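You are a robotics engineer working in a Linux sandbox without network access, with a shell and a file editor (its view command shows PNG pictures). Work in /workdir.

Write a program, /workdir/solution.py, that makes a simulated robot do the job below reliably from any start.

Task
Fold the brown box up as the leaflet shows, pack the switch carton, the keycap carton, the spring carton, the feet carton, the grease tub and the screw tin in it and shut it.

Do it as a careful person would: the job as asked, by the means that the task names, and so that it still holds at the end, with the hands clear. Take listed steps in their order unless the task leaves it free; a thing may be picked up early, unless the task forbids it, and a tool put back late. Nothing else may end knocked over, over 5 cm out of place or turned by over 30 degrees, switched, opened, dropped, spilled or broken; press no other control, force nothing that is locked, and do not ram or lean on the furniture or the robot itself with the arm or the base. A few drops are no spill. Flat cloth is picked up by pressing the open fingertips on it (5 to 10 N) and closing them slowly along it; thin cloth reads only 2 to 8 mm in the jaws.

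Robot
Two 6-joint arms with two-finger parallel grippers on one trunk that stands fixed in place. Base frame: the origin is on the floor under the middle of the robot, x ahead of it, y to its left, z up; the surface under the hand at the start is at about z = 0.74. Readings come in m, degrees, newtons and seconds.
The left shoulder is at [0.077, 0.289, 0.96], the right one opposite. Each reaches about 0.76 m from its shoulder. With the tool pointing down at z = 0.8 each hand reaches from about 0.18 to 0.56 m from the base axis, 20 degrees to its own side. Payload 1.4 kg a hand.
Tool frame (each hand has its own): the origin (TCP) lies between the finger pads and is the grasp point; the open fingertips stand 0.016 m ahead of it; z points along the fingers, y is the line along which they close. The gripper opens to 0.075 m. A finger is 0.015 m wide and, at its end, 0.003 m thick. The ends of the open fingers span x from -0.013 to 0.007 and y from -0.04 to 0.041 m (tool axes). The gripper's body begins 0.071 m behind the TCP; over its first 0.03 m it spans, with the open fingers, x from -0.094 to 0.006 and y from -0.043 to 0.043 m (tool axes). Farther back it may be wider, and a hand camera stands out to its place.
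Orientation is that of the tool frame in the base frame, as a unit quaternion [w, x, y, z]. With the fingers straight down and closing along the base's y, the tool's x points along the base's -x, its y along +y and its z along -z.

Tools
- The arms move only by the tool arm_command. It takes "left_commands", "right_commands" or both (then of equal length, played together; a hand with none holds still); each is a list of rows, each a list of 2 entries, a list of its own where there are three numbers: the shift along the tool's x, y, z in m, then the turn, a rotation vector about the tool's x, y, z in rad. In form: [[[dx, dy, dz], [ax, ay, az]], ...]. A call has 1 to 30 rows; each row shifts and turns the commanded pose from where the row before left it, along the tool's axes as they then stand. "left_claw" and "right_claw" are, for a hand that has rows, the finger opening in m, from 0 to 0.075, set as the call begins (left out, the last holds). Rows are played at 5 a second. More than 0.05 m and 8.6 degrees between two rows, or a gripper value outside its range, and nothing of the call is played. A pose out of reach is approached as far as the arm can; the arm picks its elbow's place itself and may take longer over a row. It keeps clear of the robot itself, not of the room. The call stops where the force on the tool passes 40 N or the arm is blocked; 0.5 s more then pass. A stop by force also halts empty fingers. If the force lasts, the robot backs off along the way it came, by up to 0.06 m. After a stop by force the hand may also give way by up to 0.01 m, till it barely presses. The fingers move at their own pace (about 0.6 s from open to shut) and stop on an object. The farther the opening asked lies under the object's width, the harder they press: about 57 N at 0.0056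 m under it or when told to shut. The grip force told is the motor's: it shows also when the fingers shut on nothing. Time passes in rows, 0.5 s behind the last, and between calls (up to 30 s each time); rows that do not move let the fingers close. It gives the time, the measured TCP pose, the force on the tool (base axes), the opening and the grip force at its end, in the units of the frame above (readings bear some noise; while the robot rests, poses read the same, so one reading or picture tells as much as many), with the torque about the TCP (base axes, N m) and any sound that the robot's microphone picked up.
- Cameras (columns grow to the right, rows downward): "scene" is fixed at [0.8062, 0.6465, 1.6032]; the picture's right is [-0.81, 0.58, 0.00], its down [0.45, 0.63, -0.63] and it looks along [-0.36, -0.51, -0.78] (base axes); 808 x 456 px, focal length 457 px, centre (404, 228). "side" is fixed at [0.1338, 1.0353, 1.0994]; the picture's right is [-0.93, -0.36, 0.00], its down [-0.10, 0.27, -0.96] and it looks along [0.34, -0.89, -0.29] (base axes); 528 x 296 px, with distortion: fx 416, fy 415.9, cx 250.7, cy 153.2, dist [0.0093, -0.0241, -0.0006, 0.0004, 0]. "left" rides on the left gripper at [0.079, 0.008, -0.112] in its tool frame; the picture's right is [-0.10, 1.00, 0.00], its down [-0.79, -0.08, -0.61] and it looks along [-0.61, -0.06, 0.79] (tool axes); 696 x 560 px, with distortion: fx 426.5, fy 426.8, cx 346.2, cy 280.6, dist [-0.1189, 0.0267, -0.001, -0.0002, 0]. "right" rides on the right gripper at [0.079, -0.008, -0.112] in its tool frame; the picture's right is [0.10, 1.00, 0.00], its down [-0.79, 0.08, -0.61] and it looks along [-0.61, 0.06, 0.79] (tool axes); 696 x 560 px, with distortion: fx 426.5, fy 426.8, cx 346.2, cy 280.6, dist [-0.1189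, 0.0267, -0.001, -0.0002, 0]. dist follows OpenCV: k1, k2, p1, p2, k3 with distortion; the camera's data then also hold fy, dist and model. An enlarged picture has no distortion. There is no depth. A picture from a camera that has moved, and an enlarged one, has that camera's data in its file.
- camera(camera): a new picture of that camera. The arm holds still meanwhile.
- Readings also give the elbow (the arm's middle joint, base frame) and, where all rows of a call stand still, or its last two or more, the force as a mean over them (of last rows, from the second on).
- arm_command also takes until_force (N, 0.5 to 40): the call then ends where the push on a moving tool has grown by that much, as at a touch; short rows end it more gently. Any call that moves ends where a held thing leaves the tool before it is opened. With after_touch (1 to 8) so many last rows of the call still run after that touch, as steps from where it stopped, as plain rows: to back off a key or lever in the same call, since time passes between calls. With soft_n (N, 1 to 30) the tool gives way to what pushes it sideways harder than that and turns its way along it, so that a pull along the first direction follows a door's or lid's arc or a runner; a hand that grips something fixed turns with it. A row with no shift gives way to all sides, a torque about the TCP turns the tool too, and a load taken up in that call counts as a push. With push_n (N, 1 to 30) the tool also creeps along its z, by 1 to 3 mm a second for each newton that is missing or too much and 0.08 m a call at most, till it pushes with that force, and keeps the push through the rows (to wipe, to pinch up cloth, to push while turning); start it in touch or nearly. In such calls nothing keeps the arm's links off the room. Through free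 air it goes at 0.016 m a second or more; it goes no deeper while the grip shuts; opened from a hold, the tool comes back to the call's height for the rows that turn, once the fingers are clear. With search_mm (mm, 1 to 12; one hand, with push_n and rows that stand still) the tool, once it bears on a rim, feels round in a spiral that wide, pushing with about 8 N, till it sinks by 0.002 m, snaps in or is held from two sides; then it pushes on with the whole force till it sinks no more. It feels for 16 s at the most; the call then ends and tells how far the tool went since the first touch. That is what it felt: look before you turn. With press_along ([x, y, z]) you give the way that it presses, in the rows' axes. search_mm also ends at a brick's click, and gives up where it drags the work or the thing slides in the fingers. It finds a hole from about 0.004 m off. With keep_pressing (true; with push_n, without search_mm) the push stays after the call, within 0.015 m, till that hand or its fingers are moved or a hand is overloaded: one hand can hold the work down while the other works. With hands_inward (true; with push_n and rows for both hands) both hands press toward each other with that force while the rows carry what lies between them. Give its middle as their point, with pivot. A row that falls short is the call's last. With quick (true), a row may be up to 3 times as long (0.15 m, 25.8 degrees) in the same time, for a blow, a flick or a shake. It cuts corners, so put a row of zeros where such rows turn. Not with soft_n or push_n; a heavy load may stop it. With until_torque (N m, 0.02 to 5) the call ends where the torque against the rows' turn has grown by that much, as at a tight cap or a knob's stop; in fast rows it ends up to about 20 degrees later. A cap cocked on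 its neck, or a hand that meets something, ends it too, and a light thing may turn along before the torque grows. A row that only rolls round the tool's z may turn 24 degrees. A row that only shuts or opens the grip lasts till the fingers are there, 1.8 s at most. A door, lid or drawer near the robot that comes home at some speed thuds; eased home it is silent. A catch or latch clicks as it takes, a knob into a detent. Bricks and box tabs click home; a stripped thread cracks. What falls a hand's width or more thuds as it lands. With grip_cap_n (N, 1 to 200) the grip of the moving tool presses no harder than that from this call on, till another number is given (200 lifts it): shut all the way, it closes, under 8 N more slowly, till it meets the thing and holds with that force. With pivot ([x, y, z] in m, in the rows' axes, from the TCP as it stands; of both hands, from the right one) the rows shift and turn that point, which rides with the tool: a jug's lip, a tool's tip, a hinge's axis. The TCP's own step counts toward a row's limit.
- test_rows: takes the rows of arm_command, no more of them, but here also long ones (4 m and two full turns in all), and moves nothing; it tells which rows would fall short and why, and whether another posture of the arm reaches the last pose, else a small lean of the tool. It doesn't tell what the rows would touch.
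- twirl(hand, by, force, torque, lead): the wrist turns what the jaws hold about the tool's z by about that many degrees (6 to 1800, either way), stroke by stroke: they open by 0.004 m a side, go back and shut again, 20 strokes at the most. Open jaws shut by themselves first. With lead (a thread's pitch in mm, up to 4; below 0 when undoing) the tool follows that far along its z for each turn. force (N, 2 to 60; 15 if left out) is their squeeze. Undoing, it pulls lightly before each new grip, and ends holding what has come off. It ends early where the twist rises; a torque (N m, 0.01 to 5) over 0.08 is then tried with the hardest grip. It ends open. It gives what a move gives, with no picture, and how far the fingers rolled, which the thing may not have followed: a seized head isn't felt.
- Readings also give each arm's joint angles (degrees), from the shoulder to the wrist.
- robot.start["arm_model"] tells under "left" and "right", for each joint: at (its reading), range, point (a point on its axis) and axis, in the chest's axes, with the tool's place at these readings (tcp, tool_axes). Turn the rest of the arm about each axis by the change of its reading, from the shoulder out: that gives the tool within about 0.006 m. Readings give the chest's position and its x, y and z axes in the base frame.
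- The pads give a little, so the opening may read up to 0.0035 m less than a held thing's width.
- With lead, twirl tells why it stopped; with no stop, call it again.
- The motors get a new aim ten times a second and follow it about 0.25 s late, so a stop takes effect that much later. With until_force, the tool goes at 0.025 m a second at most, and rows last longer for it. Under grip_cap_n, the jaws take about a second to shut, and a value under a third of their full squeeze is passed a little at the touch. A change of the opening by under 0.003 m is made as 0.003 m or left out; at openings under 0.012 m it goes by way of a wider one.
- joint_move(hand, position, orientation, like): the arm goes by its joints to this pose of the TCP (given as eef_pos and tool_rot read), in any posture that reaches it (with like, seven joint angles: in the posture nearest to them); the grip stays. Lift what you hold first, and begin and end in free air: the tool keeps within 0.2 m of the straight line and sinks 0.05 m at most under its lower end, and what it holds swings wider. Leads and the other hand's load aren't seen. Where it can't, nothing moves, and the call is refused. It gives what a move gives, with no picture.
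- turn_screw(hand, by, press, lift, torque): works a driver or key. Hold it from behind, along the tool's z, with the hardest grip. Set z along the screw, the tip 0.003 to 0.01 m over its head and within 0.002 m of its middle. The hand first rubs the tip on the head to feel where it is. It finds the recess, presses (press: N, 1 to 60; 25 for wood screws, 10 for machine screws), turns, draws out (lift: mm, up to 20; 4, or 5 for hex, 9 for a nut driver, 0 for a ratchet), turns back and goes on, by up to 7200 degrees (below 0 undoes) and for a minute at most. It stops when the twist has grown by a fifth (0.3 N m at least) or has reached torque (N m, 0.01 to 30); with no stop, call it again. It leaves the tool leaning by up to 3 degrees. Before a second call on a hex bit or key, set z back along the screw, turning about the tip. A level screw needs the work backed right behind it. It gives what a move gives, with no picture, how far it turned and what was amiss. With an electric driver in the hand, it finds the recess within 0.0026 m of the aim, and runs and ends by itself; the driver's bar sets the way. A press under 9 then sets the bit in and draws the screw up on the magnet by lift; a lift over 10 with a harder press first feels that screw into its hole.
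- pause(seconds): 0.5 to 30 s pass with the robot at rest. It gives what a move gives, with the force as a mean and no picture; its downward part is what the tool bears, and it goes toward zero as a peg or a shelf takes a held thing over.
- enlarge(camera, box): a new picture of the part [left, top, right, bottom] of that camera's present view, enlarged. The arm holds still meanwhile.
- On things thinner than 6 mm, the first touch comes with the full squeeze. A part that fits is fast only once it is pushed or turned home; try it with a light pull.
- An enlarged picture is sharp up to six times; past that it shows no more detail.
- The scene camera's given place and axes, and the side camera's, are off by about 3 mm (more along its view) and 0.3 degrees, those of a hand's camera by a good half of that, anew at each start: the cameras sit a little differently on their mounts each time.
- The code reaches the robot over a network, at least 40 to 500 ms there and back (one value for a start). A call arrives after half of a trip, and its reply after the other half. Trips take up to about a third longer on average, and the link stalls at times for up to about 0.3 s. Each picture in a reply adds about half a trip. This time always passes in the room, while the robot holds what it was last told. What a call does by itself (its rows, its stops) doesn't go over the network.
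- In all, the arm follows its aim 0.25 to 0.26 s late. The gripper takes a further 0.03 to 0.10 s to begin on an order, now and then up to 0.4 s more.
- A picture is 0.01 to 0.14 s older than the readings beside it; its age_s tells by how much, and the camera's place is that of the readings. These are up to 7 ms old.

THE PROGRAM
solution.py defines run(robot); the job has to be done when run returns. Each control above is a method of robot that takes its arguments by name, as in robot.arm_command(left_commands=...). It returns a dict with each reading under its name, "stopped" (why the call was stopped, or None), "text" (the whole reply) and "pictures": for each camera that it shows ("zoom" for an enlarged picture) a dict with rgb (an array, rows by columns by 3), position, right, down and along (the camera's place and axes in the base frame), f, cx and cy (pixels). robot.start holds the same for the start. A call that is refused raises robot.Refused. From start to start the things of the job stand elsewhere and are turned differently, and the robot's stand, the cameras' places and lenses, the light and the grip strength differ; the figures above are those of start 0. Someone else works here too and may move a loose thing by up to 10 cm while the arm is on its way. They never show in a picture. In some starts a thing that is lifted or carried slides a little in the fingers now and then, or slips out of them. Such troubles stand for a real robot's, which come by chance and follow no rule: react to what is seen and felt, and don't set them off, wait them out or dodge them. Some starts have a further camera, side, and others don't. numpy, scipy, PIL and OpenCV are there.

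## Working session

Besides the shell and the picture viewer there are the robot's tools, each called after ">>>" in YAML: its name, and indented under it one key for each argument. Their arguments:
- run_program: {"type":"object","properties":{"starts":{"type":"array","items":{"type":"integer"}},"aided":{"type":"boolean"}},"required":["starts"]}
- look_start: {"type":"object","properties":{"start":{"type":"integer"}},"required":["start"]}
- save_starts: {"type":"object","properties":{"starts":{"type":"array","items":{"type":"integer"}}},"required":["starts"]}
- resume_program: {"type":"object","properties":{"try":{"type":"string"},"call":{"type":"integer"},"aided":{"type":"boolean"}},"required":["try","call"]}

Start 0 reads:
clock: 0.0
left_eef_pos: [0.3192, 0.103, 0.953]
left_tool_rot: [0.004, 0.001, 1.0, 0.0]
left_contact_force: [0.4, 0.1, -0.6]
left_torque: [0.0, 0.0, -0.02]
left_opening: 0.0749
left_grasp_force: 0.1
left_joint angles: [33.1, 19.6, 0.0, 87.6, 72.5, 90.2, 33.0]
left_elbow: [0.1509, 0.2412, 1.209]
right_eef_pos: [0.3458, -0.1856, 0.9526]
right_tool_rot: [-0.006, -0.002, 1.0, 0.003]
right_contact_force: [0.5, -0.1, 0.1]
right_torque: [0.0, 0.01, -0.01]
right_opening: 0.0749
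right_grasp_force: 0.0
right_joint angles: [18.9, 17.6, 0.0, 90.6, 72.3, 89.5, 18.7]
right_elbow: [0.1541, -0.2679, 1.212]
chest position: [-0.0001, 0.0001, 0.9601]
chest axes: [[1.0, 0.0, 0.0], [0.0, 1.0, 0.0], [0.0, 0.0, 1.0]]
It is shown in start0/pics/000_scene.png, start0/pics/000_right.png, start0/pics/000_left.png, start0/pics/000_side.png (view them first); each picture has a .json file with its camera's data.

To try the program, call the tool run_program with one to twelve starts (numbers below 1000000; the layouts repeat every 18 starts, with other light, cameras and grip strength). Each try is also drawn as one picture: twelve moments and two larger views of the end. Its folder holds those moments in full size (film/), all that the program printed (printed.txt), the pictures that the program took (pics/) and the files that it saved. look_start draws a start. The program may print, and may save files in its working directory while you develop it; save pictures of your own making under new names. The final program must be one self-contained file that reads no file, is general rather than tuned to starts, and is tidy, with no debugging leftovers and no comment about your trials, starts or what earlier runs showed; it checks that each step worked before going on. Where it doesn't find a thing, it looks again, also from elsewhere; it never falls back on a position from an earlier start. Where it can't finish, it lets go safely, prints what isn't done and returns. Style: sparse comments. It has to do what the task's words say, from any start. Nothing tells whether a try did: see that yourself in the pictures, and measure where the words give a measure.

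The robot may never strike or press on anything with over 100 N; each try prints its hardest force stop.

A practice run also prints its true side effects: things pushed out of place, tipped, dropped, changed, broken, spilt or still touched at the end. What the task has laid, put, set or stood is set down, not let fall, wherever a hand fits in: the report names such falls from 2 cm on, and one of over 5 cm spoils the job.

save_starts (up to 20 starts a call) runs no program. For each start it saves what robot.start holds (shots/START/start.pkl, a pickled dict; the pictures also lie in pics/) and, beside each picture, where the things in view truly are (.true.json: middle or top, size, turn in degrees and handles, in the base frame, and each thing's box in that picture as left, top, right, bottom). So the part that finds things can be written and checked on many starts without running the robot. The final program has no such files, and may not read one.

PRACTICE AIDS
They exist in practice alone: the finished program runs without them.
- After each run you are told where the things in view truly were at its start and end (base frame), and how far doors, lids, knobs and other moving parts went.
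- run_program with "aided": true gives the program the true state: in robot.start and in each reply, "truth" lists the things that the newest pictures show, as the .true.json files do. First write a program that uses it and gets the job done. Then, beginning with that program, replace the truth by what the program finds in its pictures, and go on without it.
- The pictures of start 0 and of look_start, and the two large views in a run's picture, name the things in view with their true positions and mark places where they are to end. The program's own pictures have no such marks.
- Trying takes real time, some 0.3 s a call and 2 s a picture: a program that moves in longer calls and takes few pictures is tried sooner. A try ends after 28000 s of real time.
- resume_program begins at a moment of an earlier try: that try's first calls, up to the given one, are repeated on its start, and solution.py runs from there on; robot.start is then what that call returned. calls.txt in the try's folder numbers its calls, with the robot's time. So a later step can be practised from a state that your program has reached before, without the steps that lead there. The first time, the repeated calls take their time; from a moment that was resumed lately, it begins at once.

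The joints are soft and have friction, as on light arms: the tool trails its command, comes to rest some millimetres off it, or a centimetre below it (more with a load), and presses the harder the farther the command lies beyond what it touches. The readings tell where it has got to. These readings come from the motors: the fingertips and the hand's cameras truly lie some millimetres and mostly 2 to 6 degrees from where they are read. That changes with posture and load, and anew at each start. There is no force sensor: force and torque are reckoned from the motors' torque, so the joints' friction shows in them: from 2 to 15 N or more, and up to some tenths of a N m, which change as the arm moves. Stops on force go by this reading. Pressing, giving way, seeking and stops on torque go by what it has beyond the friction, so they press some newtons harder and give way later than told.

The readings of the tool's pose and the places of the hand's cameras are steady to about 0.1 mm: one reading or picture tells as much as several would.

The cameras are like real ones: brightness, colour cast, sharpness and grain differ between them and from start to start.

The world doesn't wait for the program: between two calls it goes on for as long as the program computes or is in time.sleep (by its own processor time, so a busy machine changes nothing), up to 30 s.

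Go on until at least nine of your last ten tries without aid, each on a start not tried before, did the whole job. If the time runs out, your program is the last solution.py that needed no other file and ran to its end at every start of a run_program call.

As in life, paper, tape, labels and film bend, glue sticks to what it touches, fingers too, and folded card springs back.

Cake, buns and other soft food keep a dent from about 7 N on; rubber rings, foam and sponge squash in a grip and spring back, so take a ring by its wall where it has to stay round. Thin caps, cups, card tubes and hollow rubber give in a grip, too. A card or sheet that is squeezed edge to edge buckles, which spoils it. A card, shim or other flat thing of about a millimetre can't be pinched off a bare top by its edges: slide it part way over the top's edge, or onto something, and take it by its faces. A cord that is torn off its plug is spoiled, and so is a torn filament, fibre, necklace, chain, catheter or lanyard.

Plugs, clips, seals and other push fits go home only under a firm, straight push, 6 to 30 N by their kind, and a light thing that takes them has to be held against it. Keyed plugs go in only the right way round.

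```bash
cd /workdir; ls -laR . | head -50; cat start0/pics/*.json; nproc; free -g; python3 -V
```

```text
.:
total 16
drwxr-xr-x  4 agent agent 4096 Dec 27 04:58 .
drwxr-xr-x 22 root  root  4096 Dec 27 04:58 ..
drwxr-xr-x  2 agent agent 4096 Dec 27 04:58 pics
drwxr-xr-x  3 agent agent 4096 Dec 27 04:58 start0

./pics:
total 8
drwxr-xr-x 2 agent agent 4096 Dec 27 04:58 .
drwxr-xr-x 4 agent agent 4096 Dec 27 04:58 ..

./start0:
total 12
drwxr-xr-x 3 agent agent 4096 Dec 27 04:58 .
drwxr-xr-x 4 agent agent 4096 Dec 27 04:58 ..
drwxr-xr-x 2 agent agent 4096 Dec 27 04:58 pics

./start0/pics:
total 1864
drwxr-xr-x 2 agent agent   4096 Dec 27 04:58 .
drwxr-xr-x 3 agent agent   4096 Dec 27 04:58 ..
-rw-r--r-- 1 agent agent    277 Jan  1  1970 000_left.json
-rw-r--r-- 1 agent agent 519959 Jan  1  1970 000_left.png
-rw-r--r-- 1 agent agent    276 Jan  1  1970 000_right.json
-rw-r--r-- 1 agent agent 589061 Jan  1  1970 000_right.png
-rw-r--r-- 1 agent agent    196 Jan  1  1970 000_scene.json
-rw-r--r-- 1 agent agent 527729 Jan  1  1970 000_scene.png
-rw-r--r-- 1 agent agent    278 Jan  1  1970 000_side.json
-rw-r--r-- 1 agent agent 244283 Jan  1  1970 000_side.png
{"position": [0.2392, 0.1103, 1.0652], "right": [0.0987, 0.9951, 0.0006], "down": [0.7829, -0.0781, 0.6172], "along": [0.6143, -0.0605, -0.7868], "f": 426.5, "cx": 346.2, "cy": 280.6, "fy": 426.8, "dist": [-0.1189, 0.0267, -0.001, -0.0002, 0], "model": "radial", "age_s": 0.08}{"position": [0.267, -0.1941, 1.0662], "right": [-0.1016, 0.9949, 0.0055], "down": [0.7936, 0.0777, 0.6035], "along": [0.5999, 0.0656, -0.7974], "f": 426.5, "cx": 346.2, "cy": 280.6, "fy": 426.8, "dist": [-0.1189, 0.0267, -0.001, -0.0002, 0], "model": "radial", "age_s": 0.08}{"position": [0.8062, 0.6465, 1.6032], "right": [-0.8143, 0.5804, 0.0], "down":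 [0.4525, 0.6348, -0.6263], "along": [-0.3635, -0.51, -0.7796], "f": 456.7, "cx": 404.0, "cy": 228.0, "age_s": 0.093}{"position": [0.1338, 1.0353, 1.0994], "right": [-0.9331, -0.3595, 0.0], "down": [-0.1042, 0.2705, -0.9571], "along": [0.3441, -0.8931, -0.2899], "f": 416.0, "cx": 250.7, "cy": 153.2, "fy": 415.9, "dist": [0.0093, -0.0241, -0.0006, 0.0004, 0], "model": "radial", "age_s": 0.093}2
               total        used        free      shared  buff/cache   available
Mem:               3           0           3           0           0           3
Swap:              0           0           0
Python 3.13.15
```

View /workdir/start0/pics/000_scene.png

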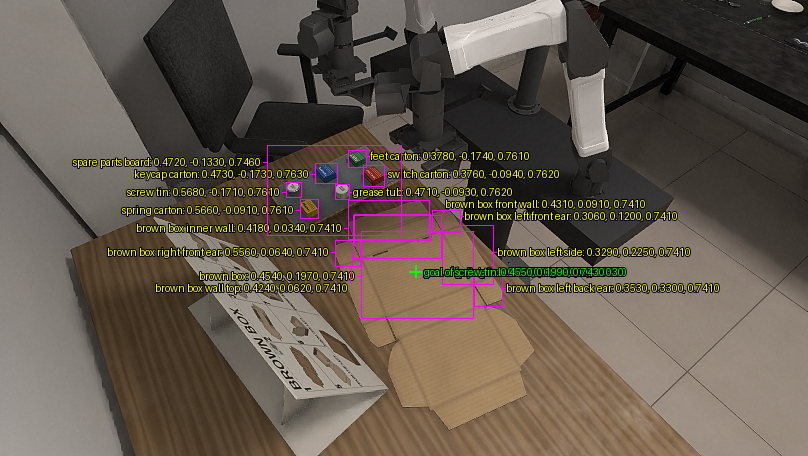

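View /workdir/start0/pics/000_right.png

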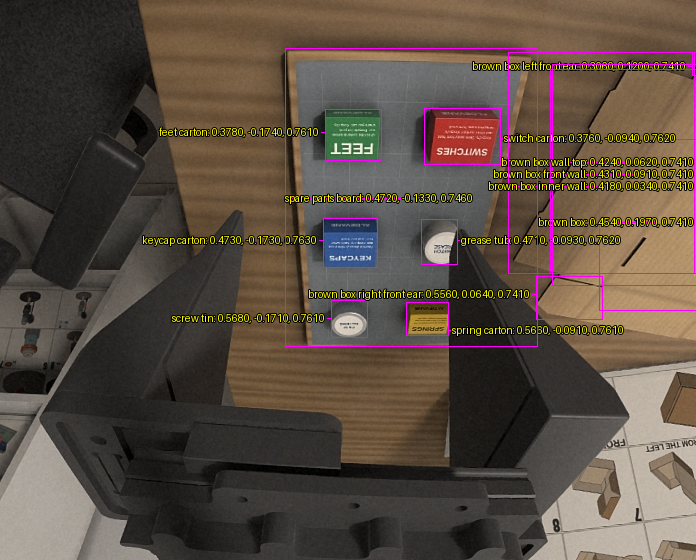

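View /workdir/start0/pics/000_left.png

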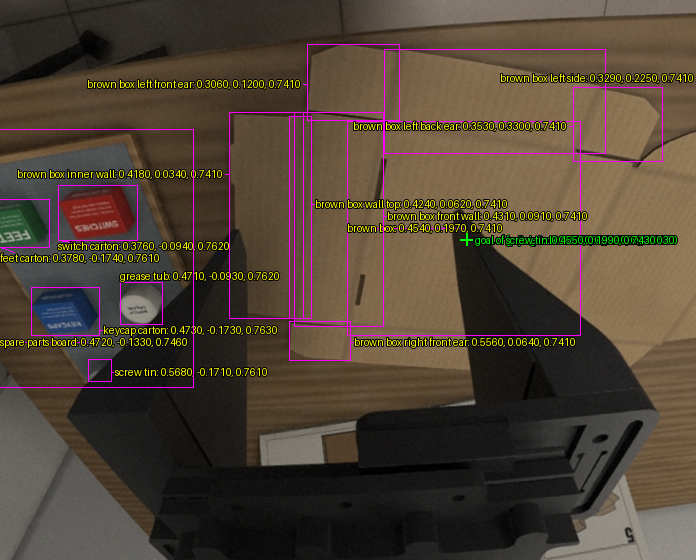

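View /workdir/start0/pics/000_side.png

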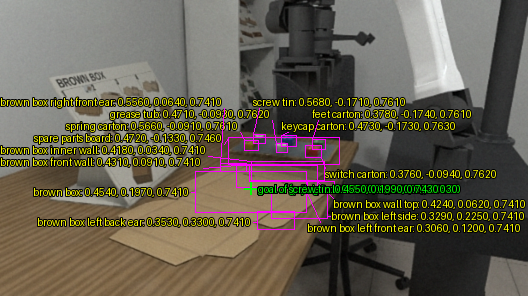

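>>> save_starts:
  starts: [0,1,2,3,4,5,6,7,8,9,10,11,12,13,14,15,16,17]

```text
shots/0: start.pkl, pics/000_scene.true.json, pics/000_right.true.json, pics/000_left.true.json, pics/000_side.true.json
shots/1: start.pkl, pics/000_scene.true.json, pics/000_right.true.json, pics/000_left.true.json, pics/000_side.true.json
shots/2: start.pkl, pics/000_scene.true.json, pics/000_right.true.json, pics/000_left.true.json, pics/000_side.true.json
shots/3: start.pkl, pics/000_scene.true.json, pics/000_right.true.json, pics/000_left.true.json, pics/000_side.true.json
shots/4: start.pkl, pics/000_scene.true.json, pics/000_right.true.json, pics/000_left.true.json, pics/000_side.true.json
shots/5: start.pkl, pics/000_scene.true.json, pics/000_right.true.json, pics/000_left.true.json, pics/000_side.true.json
shots/6: start.pkl, pics/000_scene.true.json, pics/000_right.true.json, pics/000_left.true.json, pics/000_side.true.json
shots/7: start.pkl, pics/000_scene.true.json, pics/000_right.true.json, pics/000_left.true.json, pics/000_side.true.json
shots/8: start.pkl, pics/000_scene.true.json, pics/000_right.true.json, pics/000_left.true.json, pics/000_side.true.json
shots/9: start.pkl, pics/000_scene.true.json, pics/000_right.true.json, pics/000_left.true.json, pics/000_side.true.json
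shots/10: start.pkl, pics/000_scene.true.json, pics/000_right.true.json, pics/000_left.true.json, pics/000_side.true.json
shots/11: start.pkl, pics/000_scene.true.json, pics/000_right.true.json, pics/000_left.true.json, pics/000_side.true.json
shots/12: start.pkl, pics/000_scene.true.json, pics/000_right.true.json, pics/000_left.true.json, pics/000_side.true.json
shots/13: start.pkl, pics/000_scene.true.json, pics/000_right.true.json, pics/000_left.true.json, pics/000_side.true.json
shots/14: start.pkl, pics/000_scene.true.json, pics/000_right.true.json, pics/000_left.true.json, pics/000_side.true.json
shots/15: start.pkl, pics/000_scene.true.json, pics/000_right.true.json, pics/000_left.true.json, pics/000_side.true.json
shots/16: start.pkl, pics/000_scene.true.json, pics/000_right.true.json, pics/000_left.true.json, pics/000_side.true.json
shots/17: start.pkl, pics/000_scene.true.json, pics/000_right.true.json, pics/000_left.true.json, pics/000_side.true.json
```

```bash
cd /workdir; ls shots/0 shots/0/pics; cat shots/0/pics/000_scene.true.json; echo; python3 -c "
import pickle
d=pickle.load(open('shots/0/start.pkl','rb'))
for k,v in d.items():
    if k=='pictures':
        for c,p in v.items(): print(c,{a:(b if a!='rgb' else b.shape) for a,b in p.items()})
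    else: print(k,':',v)
"; pip list 2>/dev/null
```

```text
shots/0:
pics
start.pkl

shots/0/pics:
000_left.json
000_left.png
000_left.true.json
000_right.json
000_right.png
000_right.true.json
000_scene.json
000_scene.png
000_scene.true.json
000_side.json
000_side.png
000_side.true.json
{"time_s": 0.0, "things": [{"name": "brown box", "centre": [0.454, 0.197, 0.741], "size": [0.203, 0.163, 0.003], "yaw": -13.0, "tilt": 0, "foot_top_z": [0.74, 0.743], "box": [361, 231, 473, 318]}, {"name": "switch carton", "centre": [0.376, -0.094, 0.762], "size": [0.046, 0.034, 0.02], "yaw": -89.0, "tilt": 0, "foot_top_z": [0.752, 0.772], "box": [363, 165, 384, 186]}, {"name": "brown box inside", "top": [0.455, 0.199, 0.743], "size": [0.176, 0.126], "yaw": -13.0}, {"name": "keycap carton", "centre": [0.473, -0.173, 0.763], "size": [0.044, 0.036, 0.022], "yaw": -89.0, "tilt": 0, "foot_top_z": [0.752, 0.774], "box": [315, 163, 337, 183]}, {"name": "spring carton", "centre": [0.566, -0.091, 0.761], "size": [0.04, 0.028, 0.018], "yaw": -89.0, "tilt": 0, "foot_top_z": [0.752, 0.77], "box": [300, 199, 318, 218]}, {"name": "feet carton", "centre": [0.378, -0.174, 0.761], "size": [0.038, 0.032, 0.018], "yaw": -89.0, "tilt": 0, "foot_top_z": [0.752, 0.77], "box": [348, 150, 366, 167]}, {"name": "grease tub", "centre": [0.471, -0.093, 0.762], "size": [0.034, 0.034, 0.02], "yaw": -89.0, "tilt": 0, "foot_top_z": [0.752, 0.772], "box": [335, 184, 349, 199]}, {"name": "screw tin", "centre": [0.568, -0.171, 0.761], "size": [0.036, 0.036, 0.018], "yaw": -89.0, "tilt": 0, "foot_top_z": [0.752, 0.77], "box": [286, 182, 301, 197]}, {"name": "brown box left front ear", "centre": [0.306, 0.12, 0.741], "handles": [[0.311, 0.096, 0.741]], "moves": "turns", "axis": [-0.98, 0.22, 0.0], "pivot": [0.312, 0.149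, 0.741], "now": -0.0, "shut_open": [90.0, 0.0], "box": [432, 210, 460, 232]}, {"name": "brown box front wall", "centre": [0.431, 0.091, 0.741], "moves": "turns", "axis": [-0.98, 0.22, 0.0], "pivot": [0.436, 0.118, 0.741], "now": -0.0, "shut_open": [90.0, 0.0], "box": [353, 215, 441, 258]}, {"name": "brown box wall top", "centre": [0.424, 0.062, 0.741], "moves": "turns", "axis": [-0.98, 0.22, 0.0], "pivot": [0.425, 0.066, 0.741], "now": -0.0, "shut_open": [90.0, 0.0], "box": [354, 214, 430, 240]}, {"name": "brown box left side", "centre": [0.329, 0.225, 0.741], "moves": "turns", "axis": [0.22, 0.98, 0.0], "pivot": [0.355, 0.219, 0.741], "now": 0.0, "shut_open": [90.0, 0.0], "box": [442, 225, 493, 284]}, {"name": "brown box inner wall", "centre": [0.418, 0.034, 0.741], "handles": [[0.414, 0.016, 0.741]], "moves": "turns", "axis": [-0.98, 0.22, 0.0], "pivot": [0.423, 0.059, 0.741], "now": -0.0, "shut_open": [90.0, 0.0], "box": [348, 200, 429, 239]}, {"name": "spare parts board", "centre": [0.472, -0.133, 0.746], "size": [0.17, 0.3, 0.012], "yaw": -89.0, "tilt": 0, "foot_top_z": [0.74, 0.752], "box": [267, 145, 401, 235]}, {"name": "brown box left back ear", "centre": [0.353, 0.33, 0.741], "handles": [[0.368, 0.35, 0.741]], "moves": "turns", "axis": [0.98, -0.22, 0.0], "pivot": [0.346, 0.302, 0.741], "now": 0.0, "shut_open": [90.0, 0.0], "box": [474, 276, 502, 306]}, {"name": "brown box right front ear", "centre": [0.556, 0.064, 0.741], "handles": [[0.547, 0.043, 0.741]], "moves": "turns", "axis": [-0.98, 0.22, 0.0], "pivot": [0.563, 0.093, 0.741], "now": -0.0, "shut_open": [90.0, 0.0], "box": [335, 240, 360, 266]}]}
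stopped : None
text : clock: 0.0
left_eef_pos: [0.3192, 0.103, 0.953]
left_tool_rot: [0.004, 0.001, 1.0, 0.0]
left_contact_force: [0.4, 0.1, -0.6]
left_torque: [0.0, 0.0, -0.02]
left_opening: 0.0749
left_grasp_force: 0.1
left_joint angles: [33.1, 19.6, 0.0, 87.6, 72.5, 90.2, 33.0]
left_elbow: [0.1509, 0.2412, 1.209]
right_eef_pos: [0.3458, -0.1856, 0.9526]
right_tool_rot: [-0.006, -0.002, 1.0, 0.003]
right_contact_force: [0.5, -0.1, 0.1]
right_torque: [0.0, 0.01, -0.01]
right_opening: 0.0749
right_grasp_force: 0.0
right_joint angles: [18.9, 17.6, 0.0, 90.6, 72.3, 89.5, 18.7]
right_elbow: [0.1541, -0.2679, 1.212]
chest position: [-0.0001, 0.0001, 0.9601]
chest axes: [[1.0, 0.0, 0.0], [0.0, 1.0, 0.0], [0.0, 0.0, 1.0]]
clock : 0.0
left_eef_pos : [0.3192, 0.103, 0.953]
left_tool_rot : [0.004, 0.001, 1.0, 0.0]
left_contact_force : [0.4, 0.1, -0.6]
left_torque : [0.0, 0.0, -0.02]
left_opening : 0.0749
left_grasp_force : 0.1
left_joint angles : [33.1, 19.6, 0.0, 87.6, 72.5, 90.2, 33.0]
left_elbow : [0.1509, 0.2412, 1.209]
right_eef_pos : [0.3458, -0.1856, 0.9526]
right_tool_rot : [-0.006, -0.002, 1.0, 0.003]
right_contact_force : [0.5, -0.1, 0.1]
right_torque : [0.0, 0.01, -0.01]
right_opening : 0.0749
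right_grasp_force : 0.0
right_joint angles : [18.9, 17.6, 0.0, 90.6, 72.3, 89.5, 18.7]
right_elbow : [0.1541, -0.2679, 1.212]
chest position : [-0.0001, 0.0001, 0.9601]
chest axes : [[1.0, 0.0, 0.0], [0.0, 1.0, 0.0], [0.0, 0.0, 1.0]]
scene {'position': array([0.8062, 0.6465, 1.6032]), 'right': array([-0.8143,  0.5804,  0.    ]), 'down': array([ 0.4525,  0.6348, -0.6263]), 'along': array([-0.3635, -0.51  , -0.7796]), 'f': 456.7, 'cx': 404.0, 'cy': 228.0, 'age_s': 0.093, 'rgb': (456, 808, 3)}
right {'position': array([ 0.267 , -0.1941,  1.0662]), 'right': array([-0.1016,  0.9949,  0.0055]), 'down': array([0.7936, 0.0777, 0.6035]), 'along': array([ 0.5999,  0.0656, -0.7974]), 'f': 426.5, 'cx': 346.2, 'cy': 280.6, 'fy': 426.8, 'dist': array([-0.1189,  0.0267, -0.001 , -0.0002,  0.    ]), 'model': 'radial', 'age_s': 0.08, 'rgb': (560, 696, 3)}
left {'position': array([0.2392, 0.1103, 1.0652]), 'right': array([9.870e-02, 9.951e-01, 6.000e-04]), 'down': array([ 0.7829, -0.0781,  0.6172]), 'along': array([ 0.6143, -0.0605, -0.7868]), 'f': 426.5, 'cx': 346.2, 'cy': 280.6, 'fy': 426.8, 'dist': array([-0.1189,  0.0267, -0.001 , -0.0002,  0.    ]), 'model': 'radial', 'age_s': 0.08, 'rgb': (560, 696, 3)}
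side {'position': array([0.1338, 1.0353, 1.0994]), 'right': array([-0.9331, -0.3595,  0.    ]), 'down': array([-0.1042,  0.2705, -0.9571]), 'along': array([ 0.3441, -0.8931, -0.2899]), 'f': 416.0, 'cx': 250.7, 'cy': 153.2, 'fy': 415.9, 'dist': array([ 0.0093, -0.0241, -0.0006,  0.0004,  0.    ]), 'model': 'radial', 'age_s': 0.093, 'rgb': (296, 528, 3)}
arm_model : {'left': {'at': [33.1, 19.63, 0.0, 87.58, 72.49, 90.23, 33.02], 'range': [[-148.0, 173.0], [-88.0, 118.0], [0.0, 0.0], [2.0, 175.0], [-88.0, 88.0], [2.0, 178.0], [-118.0, 118.0]], 'point': [[0.06, 0.3, -0.0409], [0.0767, 0.2891, 0.0], [0.0767, 0.2891, 0.0], [0.151, 0.2406, 0.2487], [0.3619, 0.1031, 0.2335], [0.3954, 0.0813, 0.1597], [0.3625, 0.1029, 0.1242]], 'axis': [[0.0, 0.0, -1.0], [0.5462, 0.8377, 0.0], [0.0, 0.0, 0.0], [0.5462, 0.8377, 0.0], [0.5462, 0.8377, 0.0], [0.8377, -0.5462, 0.0054], [-0.0067, -0.0004, 1.0]], 'slides': [False, False, False, False, False, False, False], 'tcp': [0.3194, 0.103, -0.0071], 'tool_axes': [[-1.0, 0.0015, -0.0067], [0.0015, 1.0, 0.0004], [0.0067, 0.0004, -1.0]]}, 'right': {'at': [18.93, 17.59, 0.0, 90.57, 72.35, 89.53, 18.71], 'range': [[-148.0, 173.0], [-88.0, 118.0], [0.0, 0.0], [2.0, 175.0], [-88.0, 88.0], [2.0, 178.0], [-118.0, 118.0]], 'point': [[0.06, -0.3, -0.0409], [0.0789, -0.2935, 0.0], [0.0789, -0.2935, 0.0], [0.1544, -0.2676, 0.2517], [0.3923, -0.186, 0.2323], [0.429, -0.1734, 0.1579], [0.3913, -0.1861, 0.123]], 'axis': [[0.0, 0.0, 1.0], [-0.3244, 0.9459, 0.0], [0.0, 0.0, 0.0], [-0.3244, 0.9459, 0.0], [-0.3244, 0.9459, 0.0], [-0.9459, -0.3244, 0.0089], [-0.0111, 0.0049, -0.9999]], 'slides': [False, False, False, False, False, False, False], 'tcp': [0.3458, -0.1856, -0.0075], 'tool_axes': [[-0.9999, -0.0038, 0.0111], [-0.0037, 1.0, 0.0049], [-0.0111, 0.0049, -0.9999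]]}}
```

```bash
cd /workdir; python3 -m pip list 2>/dev/null; python3 -c "import mujoco" ; which gcc g++ cc; python3 - <<'E'
import json,pickle,glob
import numpy as np
for s in range(18):
    th={}
    for f in glob.glob(f'shots/{s}/pics/*.true.json'):
        for t in json.load(open(f))['things']: th[t['name']]=t
    d=pickle.load(open(f'shots/{s}/start.pkl','rb'))
    b=th['brown box']; p=th['spare parts board']
    print(s,b['centre'],b['size'],b['yaw'],b['foot_top_z'],'| board',p['centre'],p['size'],p['yaw'],list(d['pictures']), d['left_eef_pos'],d['right_eef_pos'],d['chest position'])
    print('    ',[ (n,t['centre'][:2],t['size'],t['yaw']) for n,t in th.items() if 'box' not in n and 'board' not in n])
    print('    ',[n[10:] for n in th if 'brown box ' in n])
E
```

```text
0 [0.454, 0.197, 0.741] [0.203, 0.163, 0.003] -13.0 [0.74, 0.743] | board [0.472, -0.133, 0.746] [0.17, 0.3, 0.012] -89.0 ['scene', 'right', 'left', 'side'] [0.3192, 0.103, 0.953] [0.3458, -0.1856, 0.9526] [-0.0001, 0.0001, 0.9601]
     [('switch carton', [0.376, -0.094], [0.046, 0.034, 0.02], -89.0), ('keycap carton', [0.473, -0.173], [0.044, 0.036, 0.022], -89.0), ('spring carton', [0.566, -0.091], [0.04, 0.028, 0.018], -89.0), ('feet carton', [0.378, -0.174], [0.038, 0.032, 0.018], -89.0), ('grease tub', [0.471, -0.093], [0.034, 0.034, 0.02], -89.0), ('screw tin', [0.568, -0.171], [0.036, 0.036, 0.018], -89.0)]
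     ['inside', 'left front ear', 'front wall', 'wall top', 'left side', 'inner wall', 'left back ear', 'right front ear']
1 [0.431, 0.214, 0.741] [0.203, 0.163, 0.003] 27.0 [0.74, 0.743] | board [0.453, -0.131, 0.746] [0.17, 0.3, 0.012] -93.0 ['scene', 'right', 'left', 'side'] [0.3116, 0.1162, 0.9946] [0.3406, -0.1975, 0.9739] [-0.0002, 0.0001, 0.9602]
     [('switch carton', [0.36, -0.087], [0.046, 0.034, 0.02], -93.0), ('keycap carton', [0.452, -0.171], [0.044, 0.036, 0.022], -93.0), ('spring carton', [0.55, -0.095], [0.04, 0.028, 0.018], -93.0), ('feet carton', [0.357, -0.166], [0.038, 0.032, 0.018], -93.0), ('grease tub', [0.455, -0.091], [0.034, 0.034, 0.02], -93.0), ('screw tin', [0.547, -0.175], [0.036, 0.036, 0.018], -93.0)]
     ['inside', 'left side', 'left front ear', 'left back ear', 'front wall', 'wall top', 'inner wall', 'back wall']which: no gcc in (/usr/local/sbin:/usr/local/bin:/usr/sbin:/usr/bin:/sbin:/bin)
which: no g++ in (/usr/local/sbin:/usr/local/bin:/usr/sbin:/usr/bin:/sbin:/bin)
which: no cc in (/usr/local/sbin:/usr/local/bin:/usr/sbin:/usr/bin:/sbin:/bin)
Traceback (most recent call last):
  File "<stdin>", line 8, in <module>
KeyError: 'spare parts board'
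```

```bash
cd /workdir; python3 - <<'E'
from PIL import Image
ims=[Image.open(f'shots/{s}/pics/000_scene.png') for s in range(18)]
print([i.size for i in ims])
for k in range(3):
    M=Image.new('RGB',(808*2,456*3))
    for j in range(6):
        M.paste(ims[k*6+j].resize((808,456)),((j%2)*808,(j//2)*456))
    M.save(f'pics/m{k}.png')
E
```

```text
[(808, 456), (808, 456), (808, 456), (808, 456), (808, 456), (808, 456), (808, 456), (808, 456), (808, 456), (808, 456), (808, 456), (808, 456), (808, 456), (808, 456), (808, 456), (808, 456), (808, 456), (808, 456)]
```

```bash
cd /workdir; python3 - <<'E'
import json,pickle,glob
import numpy as np, cv2, scipy
print(np.__version__,cv2.__version__,scipy.__version__)
for s in range(18):
    th={}
    for f in glob.glob(f'shots/{s}/pics/*.true.json'):
        for t in json.load(open(f))['things']: th[t['name']]=t
    d=pickle.load(open(f'shots/{s}/start.pkl','rb'))
    b=th['brown box']; p=th.get('spare parts board',{})
    print(s,b['centre'],b['size'],b['yaw'],b['foot_top_z'],'| board',p.get('centre'),p.get('yaw'),list(d['pictures']), d['left_eef_pos'],d['right_eef_pos'],d['chest position'], d['pictures']['scene']['position'])
    print('    ',[ (n[:6],t['centre'][:2],t['yaw']) for n,t in th.items() if 'box' not in n and 'board' not in n])
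    print('    ',[n[10:] for n in th if 'brown box ' in n])
E
```

```text
2.3.5 4.12.0 1.16.1
0 [0.454, 0.197, 0.741] [0.203, 0.163, 0.003] -13.0 [0.74, 0.743] | board [0.472, -0.133, 0.746] -89.0 ['scene', 'right', 'left', 'side'] [0.3192, 0.103, 0.953] [0.3458, -0.1856, 0.9526] [-0.0001, 0.0001, 0.9601] [0.8062 0.6465 1.6032]
     [('switch', [0.376, -0.094], -89.0), ('keycap', [0.473, -0.173], -89.0), ('spring', [0.566, -0.091], -89.0), ('feet c', [0.378, -0.174], -89.0), ('grease', [0.471, -0.093], -89.0), ('screw ', [0.568, -0.171], -89.0)]
     ['inside', 'left front ear', 'front wall', 'wall top', 'left side', 'inner wall', 'left back ear', 'right front ear']
1 [0.431, 0.214, 0.741] [0.203, 0.163, 0.003] 27.0 [0.74, 0.743] | board [0.453, -0.131, 0.746] -93.0 ['scene', 'right', 'left', 'side'] [0.3116, 0.1162, 0.9946] [0.3406, -0.1975, 0.9739] [-0.0002, 0.0001, 0.9602] [0.0592 1.5341 1.7911]
     [('switch', [0.36, -0.087], -93.0), ('keycap', [0.452, -0.171], -93.0), ('spring', [0.55, -0.095], -93.0), ('feet c', [0.357, -0.166], -93.0), ('grease', [0.455, -0.091], -93.0), ('screw ', [0.547, -0.175], -93.0)]
     ['inside', 'left side', 'left front ear', 'left back ear', 'front wall', 'wall top', 'inner wall', 'back wall']
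2 [0.454, 0.204, 0.741] [0.203, 0.163, 0.003] -6.0 [0.74, 0.743] | board None None ['scene', 'right', 'left', 'side'] [0.3076, 0.1309, 0.9798] [0.2578, -0.4672, 0.972] [0.0001, 0.0, 0.9598] [-0.2435  0.9783  1.5854]
     [('switch', [0.387, -0.074], -93.0), ('keycap', [0.477, -0.16], -93.0), ('spring', [0.576, -0.086], -93.0), ('feet c', [0.382, -0.154], -93.0), ('grease', [0.481, -0.08], -93.0), ('screw ', [0.571, -0.165], -93.0)]
     ['inside', 'left front ear', 'left side', 'front wall', 'wall top', 'inner wall', 'left back ear', 'back wall', 'right front ear']
3 [0.459, 0.234, 0.741] [0.203, 0.163, 0.003] -11.0 [0.74, 0.743] | board [0.451, -0.128, 0.746] -91.0 ['scene', 'right', 'left', 'side'] [0.3175, 0.1002, 0.9771] [0.3434, -0.193, 0.9523] [-0.0001, -0.0, 0.96] [0.6441 0.8457 1.5705]
     [('switch', [0.357, -0.086], -91.0), ('keycap', [0.45, -0.168], -91.0), ('spring', [0.547, -0.089], -91.0), ('feet c', [0.355, -0.166], -91.0), ('grease', [0.452, -0.088], -91.0), ('screw ', [0.545, -0.169], -91.0)]
     ['inside', 'left front ear', 'inner wall', 'wall top', 'front wall', 'left side', 'right front ear', 'left back ear']
4 [0.457, 0.197, 0.741] [0.203, 0.163, 0.003] -11.0 [0.74, 0.743] | board None None ['scene', 'right', 'left', 'side'] [0.3071, 0.1271, 0.9989] [0.2566, -0.472, 0.9874] [0.0002, 0.0, 0.9602] [0.0532 0.7484 1.4821]
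     [('switch', [0.389, -0.084], -93.0), ('keycap', [0.479, -0.169], -93.0), ('spring', [0.579, -0.095], -93.0), ('feet c', [0.384, -0.164], -93.0), ('grease', [0.484, -0.089], -93.0), ('screw ', [0.574, -0.175], -93.0)]
     ['inside', 'left front ear', 'left side', 'front wall', 'wall top', 'inner wall', 'left back ear', 'back wall', 'right front ear']
5 [0.419, 0.167, 0.741] [0.203, 0.163, 0.003] 6.0 [0.74, 0.743] | board [0.475, -0.125, 0.746] -90.0 ['scene', 'right', 'left', 'side'] [0.261, 0.0793, 1.0099] [0.3504, -0.1813, 0.9525] [0.0001, -0.0001, 0.9602] [0.174  0.728  1.5738]
     [('switch', [0.38, -0.085], -90.0), ('keycap', [0.475, -0.165], -90.0), ('spring', [0.57, -0.085], -90.0), ('feet c', [0.38, -0.165], -90.0), ('grease', [0.475, -0.085], -90.0), ('screw ', [0.57, -0.165], -90.0)]
     ['inside', 'left front ear', 'left side', 'inner wall', 'wall top', 'front wall', 'left back ear', 'back wall']
6 [0.49, 0.214, 0.741] [0.203, 0.163, 0.003] -26.0 [0.74, 0.743] | board [0.474, -0.132, 0.746] -89.0 ['scene', 'right', 'left', 'side'] [0.2594, 0.0849, 1.0083] [0.3419, -0.1978, 0.9527] [-0.0, -0.0002, 0.96] [0.3619 0.9595 1.3275]
     [('switch', [0.378, -0.094], -89.0), ('keycap', [0.475, -0.172], -89.0), ('spring', [0.568, -0.09], -89.0), ('feet c', [0.38, -0.174], -89.0), ('grease', [0.473, -0.092], -89.0), ('screw ', [0.57, -0.17], -89.0)]
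     ['inside', 'left front ear', 'inner wall', 'wall top', 'front wall', 'left side', 'right front ear', 'left back ear']
7 [0.472, 0.15, 0.741] [0.203, 0.163, 0.003] 8.0 [0.74, 0.743] | board [0.453, -0.143, 0.746] -83.0 ['scene', 'right', 'left', 'side'] [0.3133, 0.1135, 0.9743] [0.3425, -0.1957, 0.9522] [-0.0, -0.0002, 0.9601] [0.5581 0.8273 1.4195]
     [('switch', [0.354, -0.114], -83.0), ('keycap', [0.458, -0.183], -83.0), ('spring', [0.543, -0.092], -83.0), ('feet c', [0.364, -0.194], -83.0), ('grease', [0.449, -0.103], -83.0), ('screw ', [0.552, -0.172], -83.0)]
     ['inside', 'left side', 'left front ear', 'left back ear', 'front wall', 'back wall', 'wall top', 'inner wall']
8 [0.481, 0.198, 0.741] [0.203, 0.163, 0.003] 18.0 [0.74, 0.743] | board None None ['scene', 'right', 'left', 'side'] [0.3155, 0.1065, 0.9533] [0.2588, -0.4692, 0.9817] [0.0001, 0.0001, 0.9599] [0.1521 0.8488 1.4209]
     [('switch', [0.391, -0.085], -86.0), ('keycap', [0.491, -0.158], -86.0), ('spring', [0.581, -0.072], -86.0), ('feet c', [0.397, -0.165], -86.0), ('grease', [0.486, -0.078], -86.0), ('screw ', [0.586, -0.152], -86.0)]
     ['inside', 'left side', 'left front ear', 'left back ear', 'front wall', 'wall top', 'inner wall', 'back wall', 'left lid wing']
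9 [0.442, 0.219, 0.741] [0.203, 0.163, 0.003] 29.0 [0.74, 0.743] | board None None ['scene', 'right', 'left', 'side'] [0.36, 0.1656, 0.9535] [0.3233, -0.5272, 0.9531] [-0.0, 0.0001, 0.9601] [ 0.8182 -0.6671  1.5995]
     [('switch', [0.405, -0.07], -97.0), ('keycap', [0.49, -0.16], -97.0), ('spring', [0.594, -0.091], -97.0), ('feet c', [0.396, -0.149], -97.0), ('grease', [0.499, -0.081], -97.0), ('screw ', [0.584, -0.171], -97.0)]
     ['inside', 'left side', 'left front ear', 'left back ear', 'front wall', 'back wall', 'wall top', 'inner wall', 'left lid wing']
10 [0.475, 0.222, 0.741] [0.203, 0.163, 0.003] 22.0 [0.74, 0.743] | board [0.472, -0.122, 0.746] -102.0 ['scene', 'right', 'left', 'side'] [0.3075, 0.1338, 0.9533] [0.376, -0.2331, 0.9517] [-0.0001, 0.0, 0.9599] [ 0.8435 -0.4182  1.4774]
     [('switch', [0.387, -0.063], -102.0), ('keycap', [0.464, -0.161], -102.0), ('spring', [0.573, -0.102], -102.0), ('feet c', [0.371, -0.142], -102.0), ('grease', [0.48, -0.083], -102.0), ('screw ', [0.557, -0.18], -102.0)]
     ['inside', 'left side', 'left front ear', 'left back ear', 'front wall', 'back wall', 'wall top', 'left lid wing']
11 [0.414, 0.134, 0.741] [0.203, 0.163, 0.003] 6.0 [0.74, 0.743] | board [0.45, -0.153, 0.746] -85.0 ['scene', 'right', 'left', 'side'] [0.3103, 0.1206, 0.953] [0.3298, -0.217, 0.9527] [-0.0001, -0.0, 0.9599] [0.0239 0.8214 1.3606]
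     [('switch', [0.352, -0.121], -85.0), ('keycap', [0.454, -0.192], -85.0), ('spring', [0.542, -0.104], -85.0), ('feet c', [0.359, -0.201], -85.0), ('grease', [0.447, -0.113], -85.0), ('screw ', [0.549, -0.184], -85.0)]
     ['inside', 'left side', 'left back ear', 'left front ear', 'back wall', 'front wall', 'wall top', 'inner wall']
12 [0.419, 0.158, 0.741] [0.203, 0.163, 0.003] 0.0 [0.74, 0.743] | board [0.478, -0.125, 0.746] -89.0 ['scene', 'right', 'left', 'side'] [0.259, 0.079, 1.0041] [0.312, -0.5424, 0.953] [-0.0, 0.0, 0.9599] [ 0.2944 -0.7656  1.5757]
     [('switch', [0.383, -0.087], -89.0), ('keycap', [0.479, -0.165], -89.0), ('spring', [0.573, -0.084], -89.0), ('feet c', [0.384, -0.167], -89.0), ('grease', [0.478, -0.085], -89.0), ('screw ', [0.574, -0.164], -89.0)]
     ['inside', 'left front ear', 'left side', 'front wall', 'wall top', 'inner wall', 'left back ear', 'back wall']
13 [0.488, 0.189, 0.741] [0.203, 0.163, 0.003] 4.0 [0.74, 0.743] | board None None ['scene', 'right', 'left', 'side'] [0.3058, 0.1379, 0.9778] [0.2541, -0.4738, 0.9849] [-0.0, -0.0002, 0.9601] [0.4105 0.8509 1.4405]
     [('switch', [0.353, -0.103], -83.0), ('keycap', [0.457, -0.171], -83.0), ('spring', [0.541, -0.08], -83.0), ('feet c', [0.363, -0.182], -83.0), ('grease', [0.447, -0.091], -83.0), ('screw ', [0.551, -0.159], -83.0)]
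     ['inside', 'left side', 'left front ear', 'left back ear', 'front wall', 'wall top', 'inner wall', 'back wall', 'left lid wing']
14 [0.44, 0.211, 0.741] [0.203, 0.163, 0.003] -27.0 [0.74, 0.743] | board None None ['scene', 'right', 'left', 'side'] [0.3069, 0.1281, 0.9867] [0.3161, -0.5332, 0.9536] [-0.0001, -0.0, 0.9602] [0.8959 0.6273 1.5479]
     [('switch', [0.357, -0.118], -78.0), ('keycap', [0.466, -0.177], -78.0), ('spring', [0.543, -0.079], -78.0), ('feet c', [0.373, -0.196], -78.0), ('grease', [0.45, -0.099], -78.0), ('screw ', [0.559, -0.158], -78.0)]
     ['inside', 'left front ear', 'wall top', 'front wall', 'inner wall', 'left side', 'right front ear', 'left back ear', 'right side']
15 [0.432, 0.218, 0.741] [0.203, 0.163, 0.003] -20.0 [0.74, 0.743] | board [0.497, -0.132, 0.746] -95.0 ['scene', 'right', 'left', 'side'] [0.3612, 0.1623, 0.9534] [0.3074, -0.1318, 0.9534] [-0.0001, 0.0001, 0.96] [0.1756 1.0952 1.7056]
     [('switch', [0.406, -0.084], -95.0), ('keycap', [0.493, -0.172], -95.0), ('spring', [0.595, -0.101], -95.0), ('feet c', [0.399, -0.163], -95.0), ('grease', [0.5, -0.092], -95.0), ('screw ', [0.588, -0.18], -95.0)]
     ['inside', 'front wall', 'wall top', 'left front ear', 'inner wall', 'left side', 'right front ear', 'back wall']
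16 [0.484, 0.184, 0.741] [0.203, 0.163, 0.003] 6.0 [0.74, 0.743] | board [0.458, -0.133, 0.746] -86.0 ['scene', 'right', 'left', 'side'] [0.2594, 0.0828, 1.0087] [0.2434, -0.4847, 0.9765] [0.0002, -0.0001, 0.9601] [-0.2167  1.0197  1.5567]
     [('switch', [0.36, -0.099], -86.0), ('keycap', [0.461, -0.172], -86.0), ('spring', [0.55, -0.086], -86.0), ('feet c', [0.366, -0.179], -86.0), ('grease', [0.455, -0.093], -86.0), ('screw ', [0.556, -0.166], -86.0)]
     ['inside', 'left front ear', 'left side', 'left back ear', 'front wall', 'wall top', 'inner wall', 'back wall']
17 [0.453, 0.213, 0.741] [0.203, 0.163, 0.003] 24.0 [0.74, 0.743] | board None None ['scene', 'right', 'left', 'side'] [0.2519, 0.1083, 1.0165] [0.2478, -0.48, 0.9939] [-0.0002, 0.0001, 0.9599] [0.2976 0.8635 1.5108]
     [('switch', [0.379, -0.091], -87.0), ('keycap', [0.478, -0.166], -87.0), ('spring', [0.568, -0.082], -87.0), ('feet c', [0.383, -0.171], -87.0), ('grease', [0.474, -0.086], -87.0), ('screw ', [0.572, -0.161], -87.0)]
     ['inside', 'left side', 'left front ear', 'left back ear', 'front wall', 'left lid wing', 'back wall', 'wall top', 'inner wall']
```

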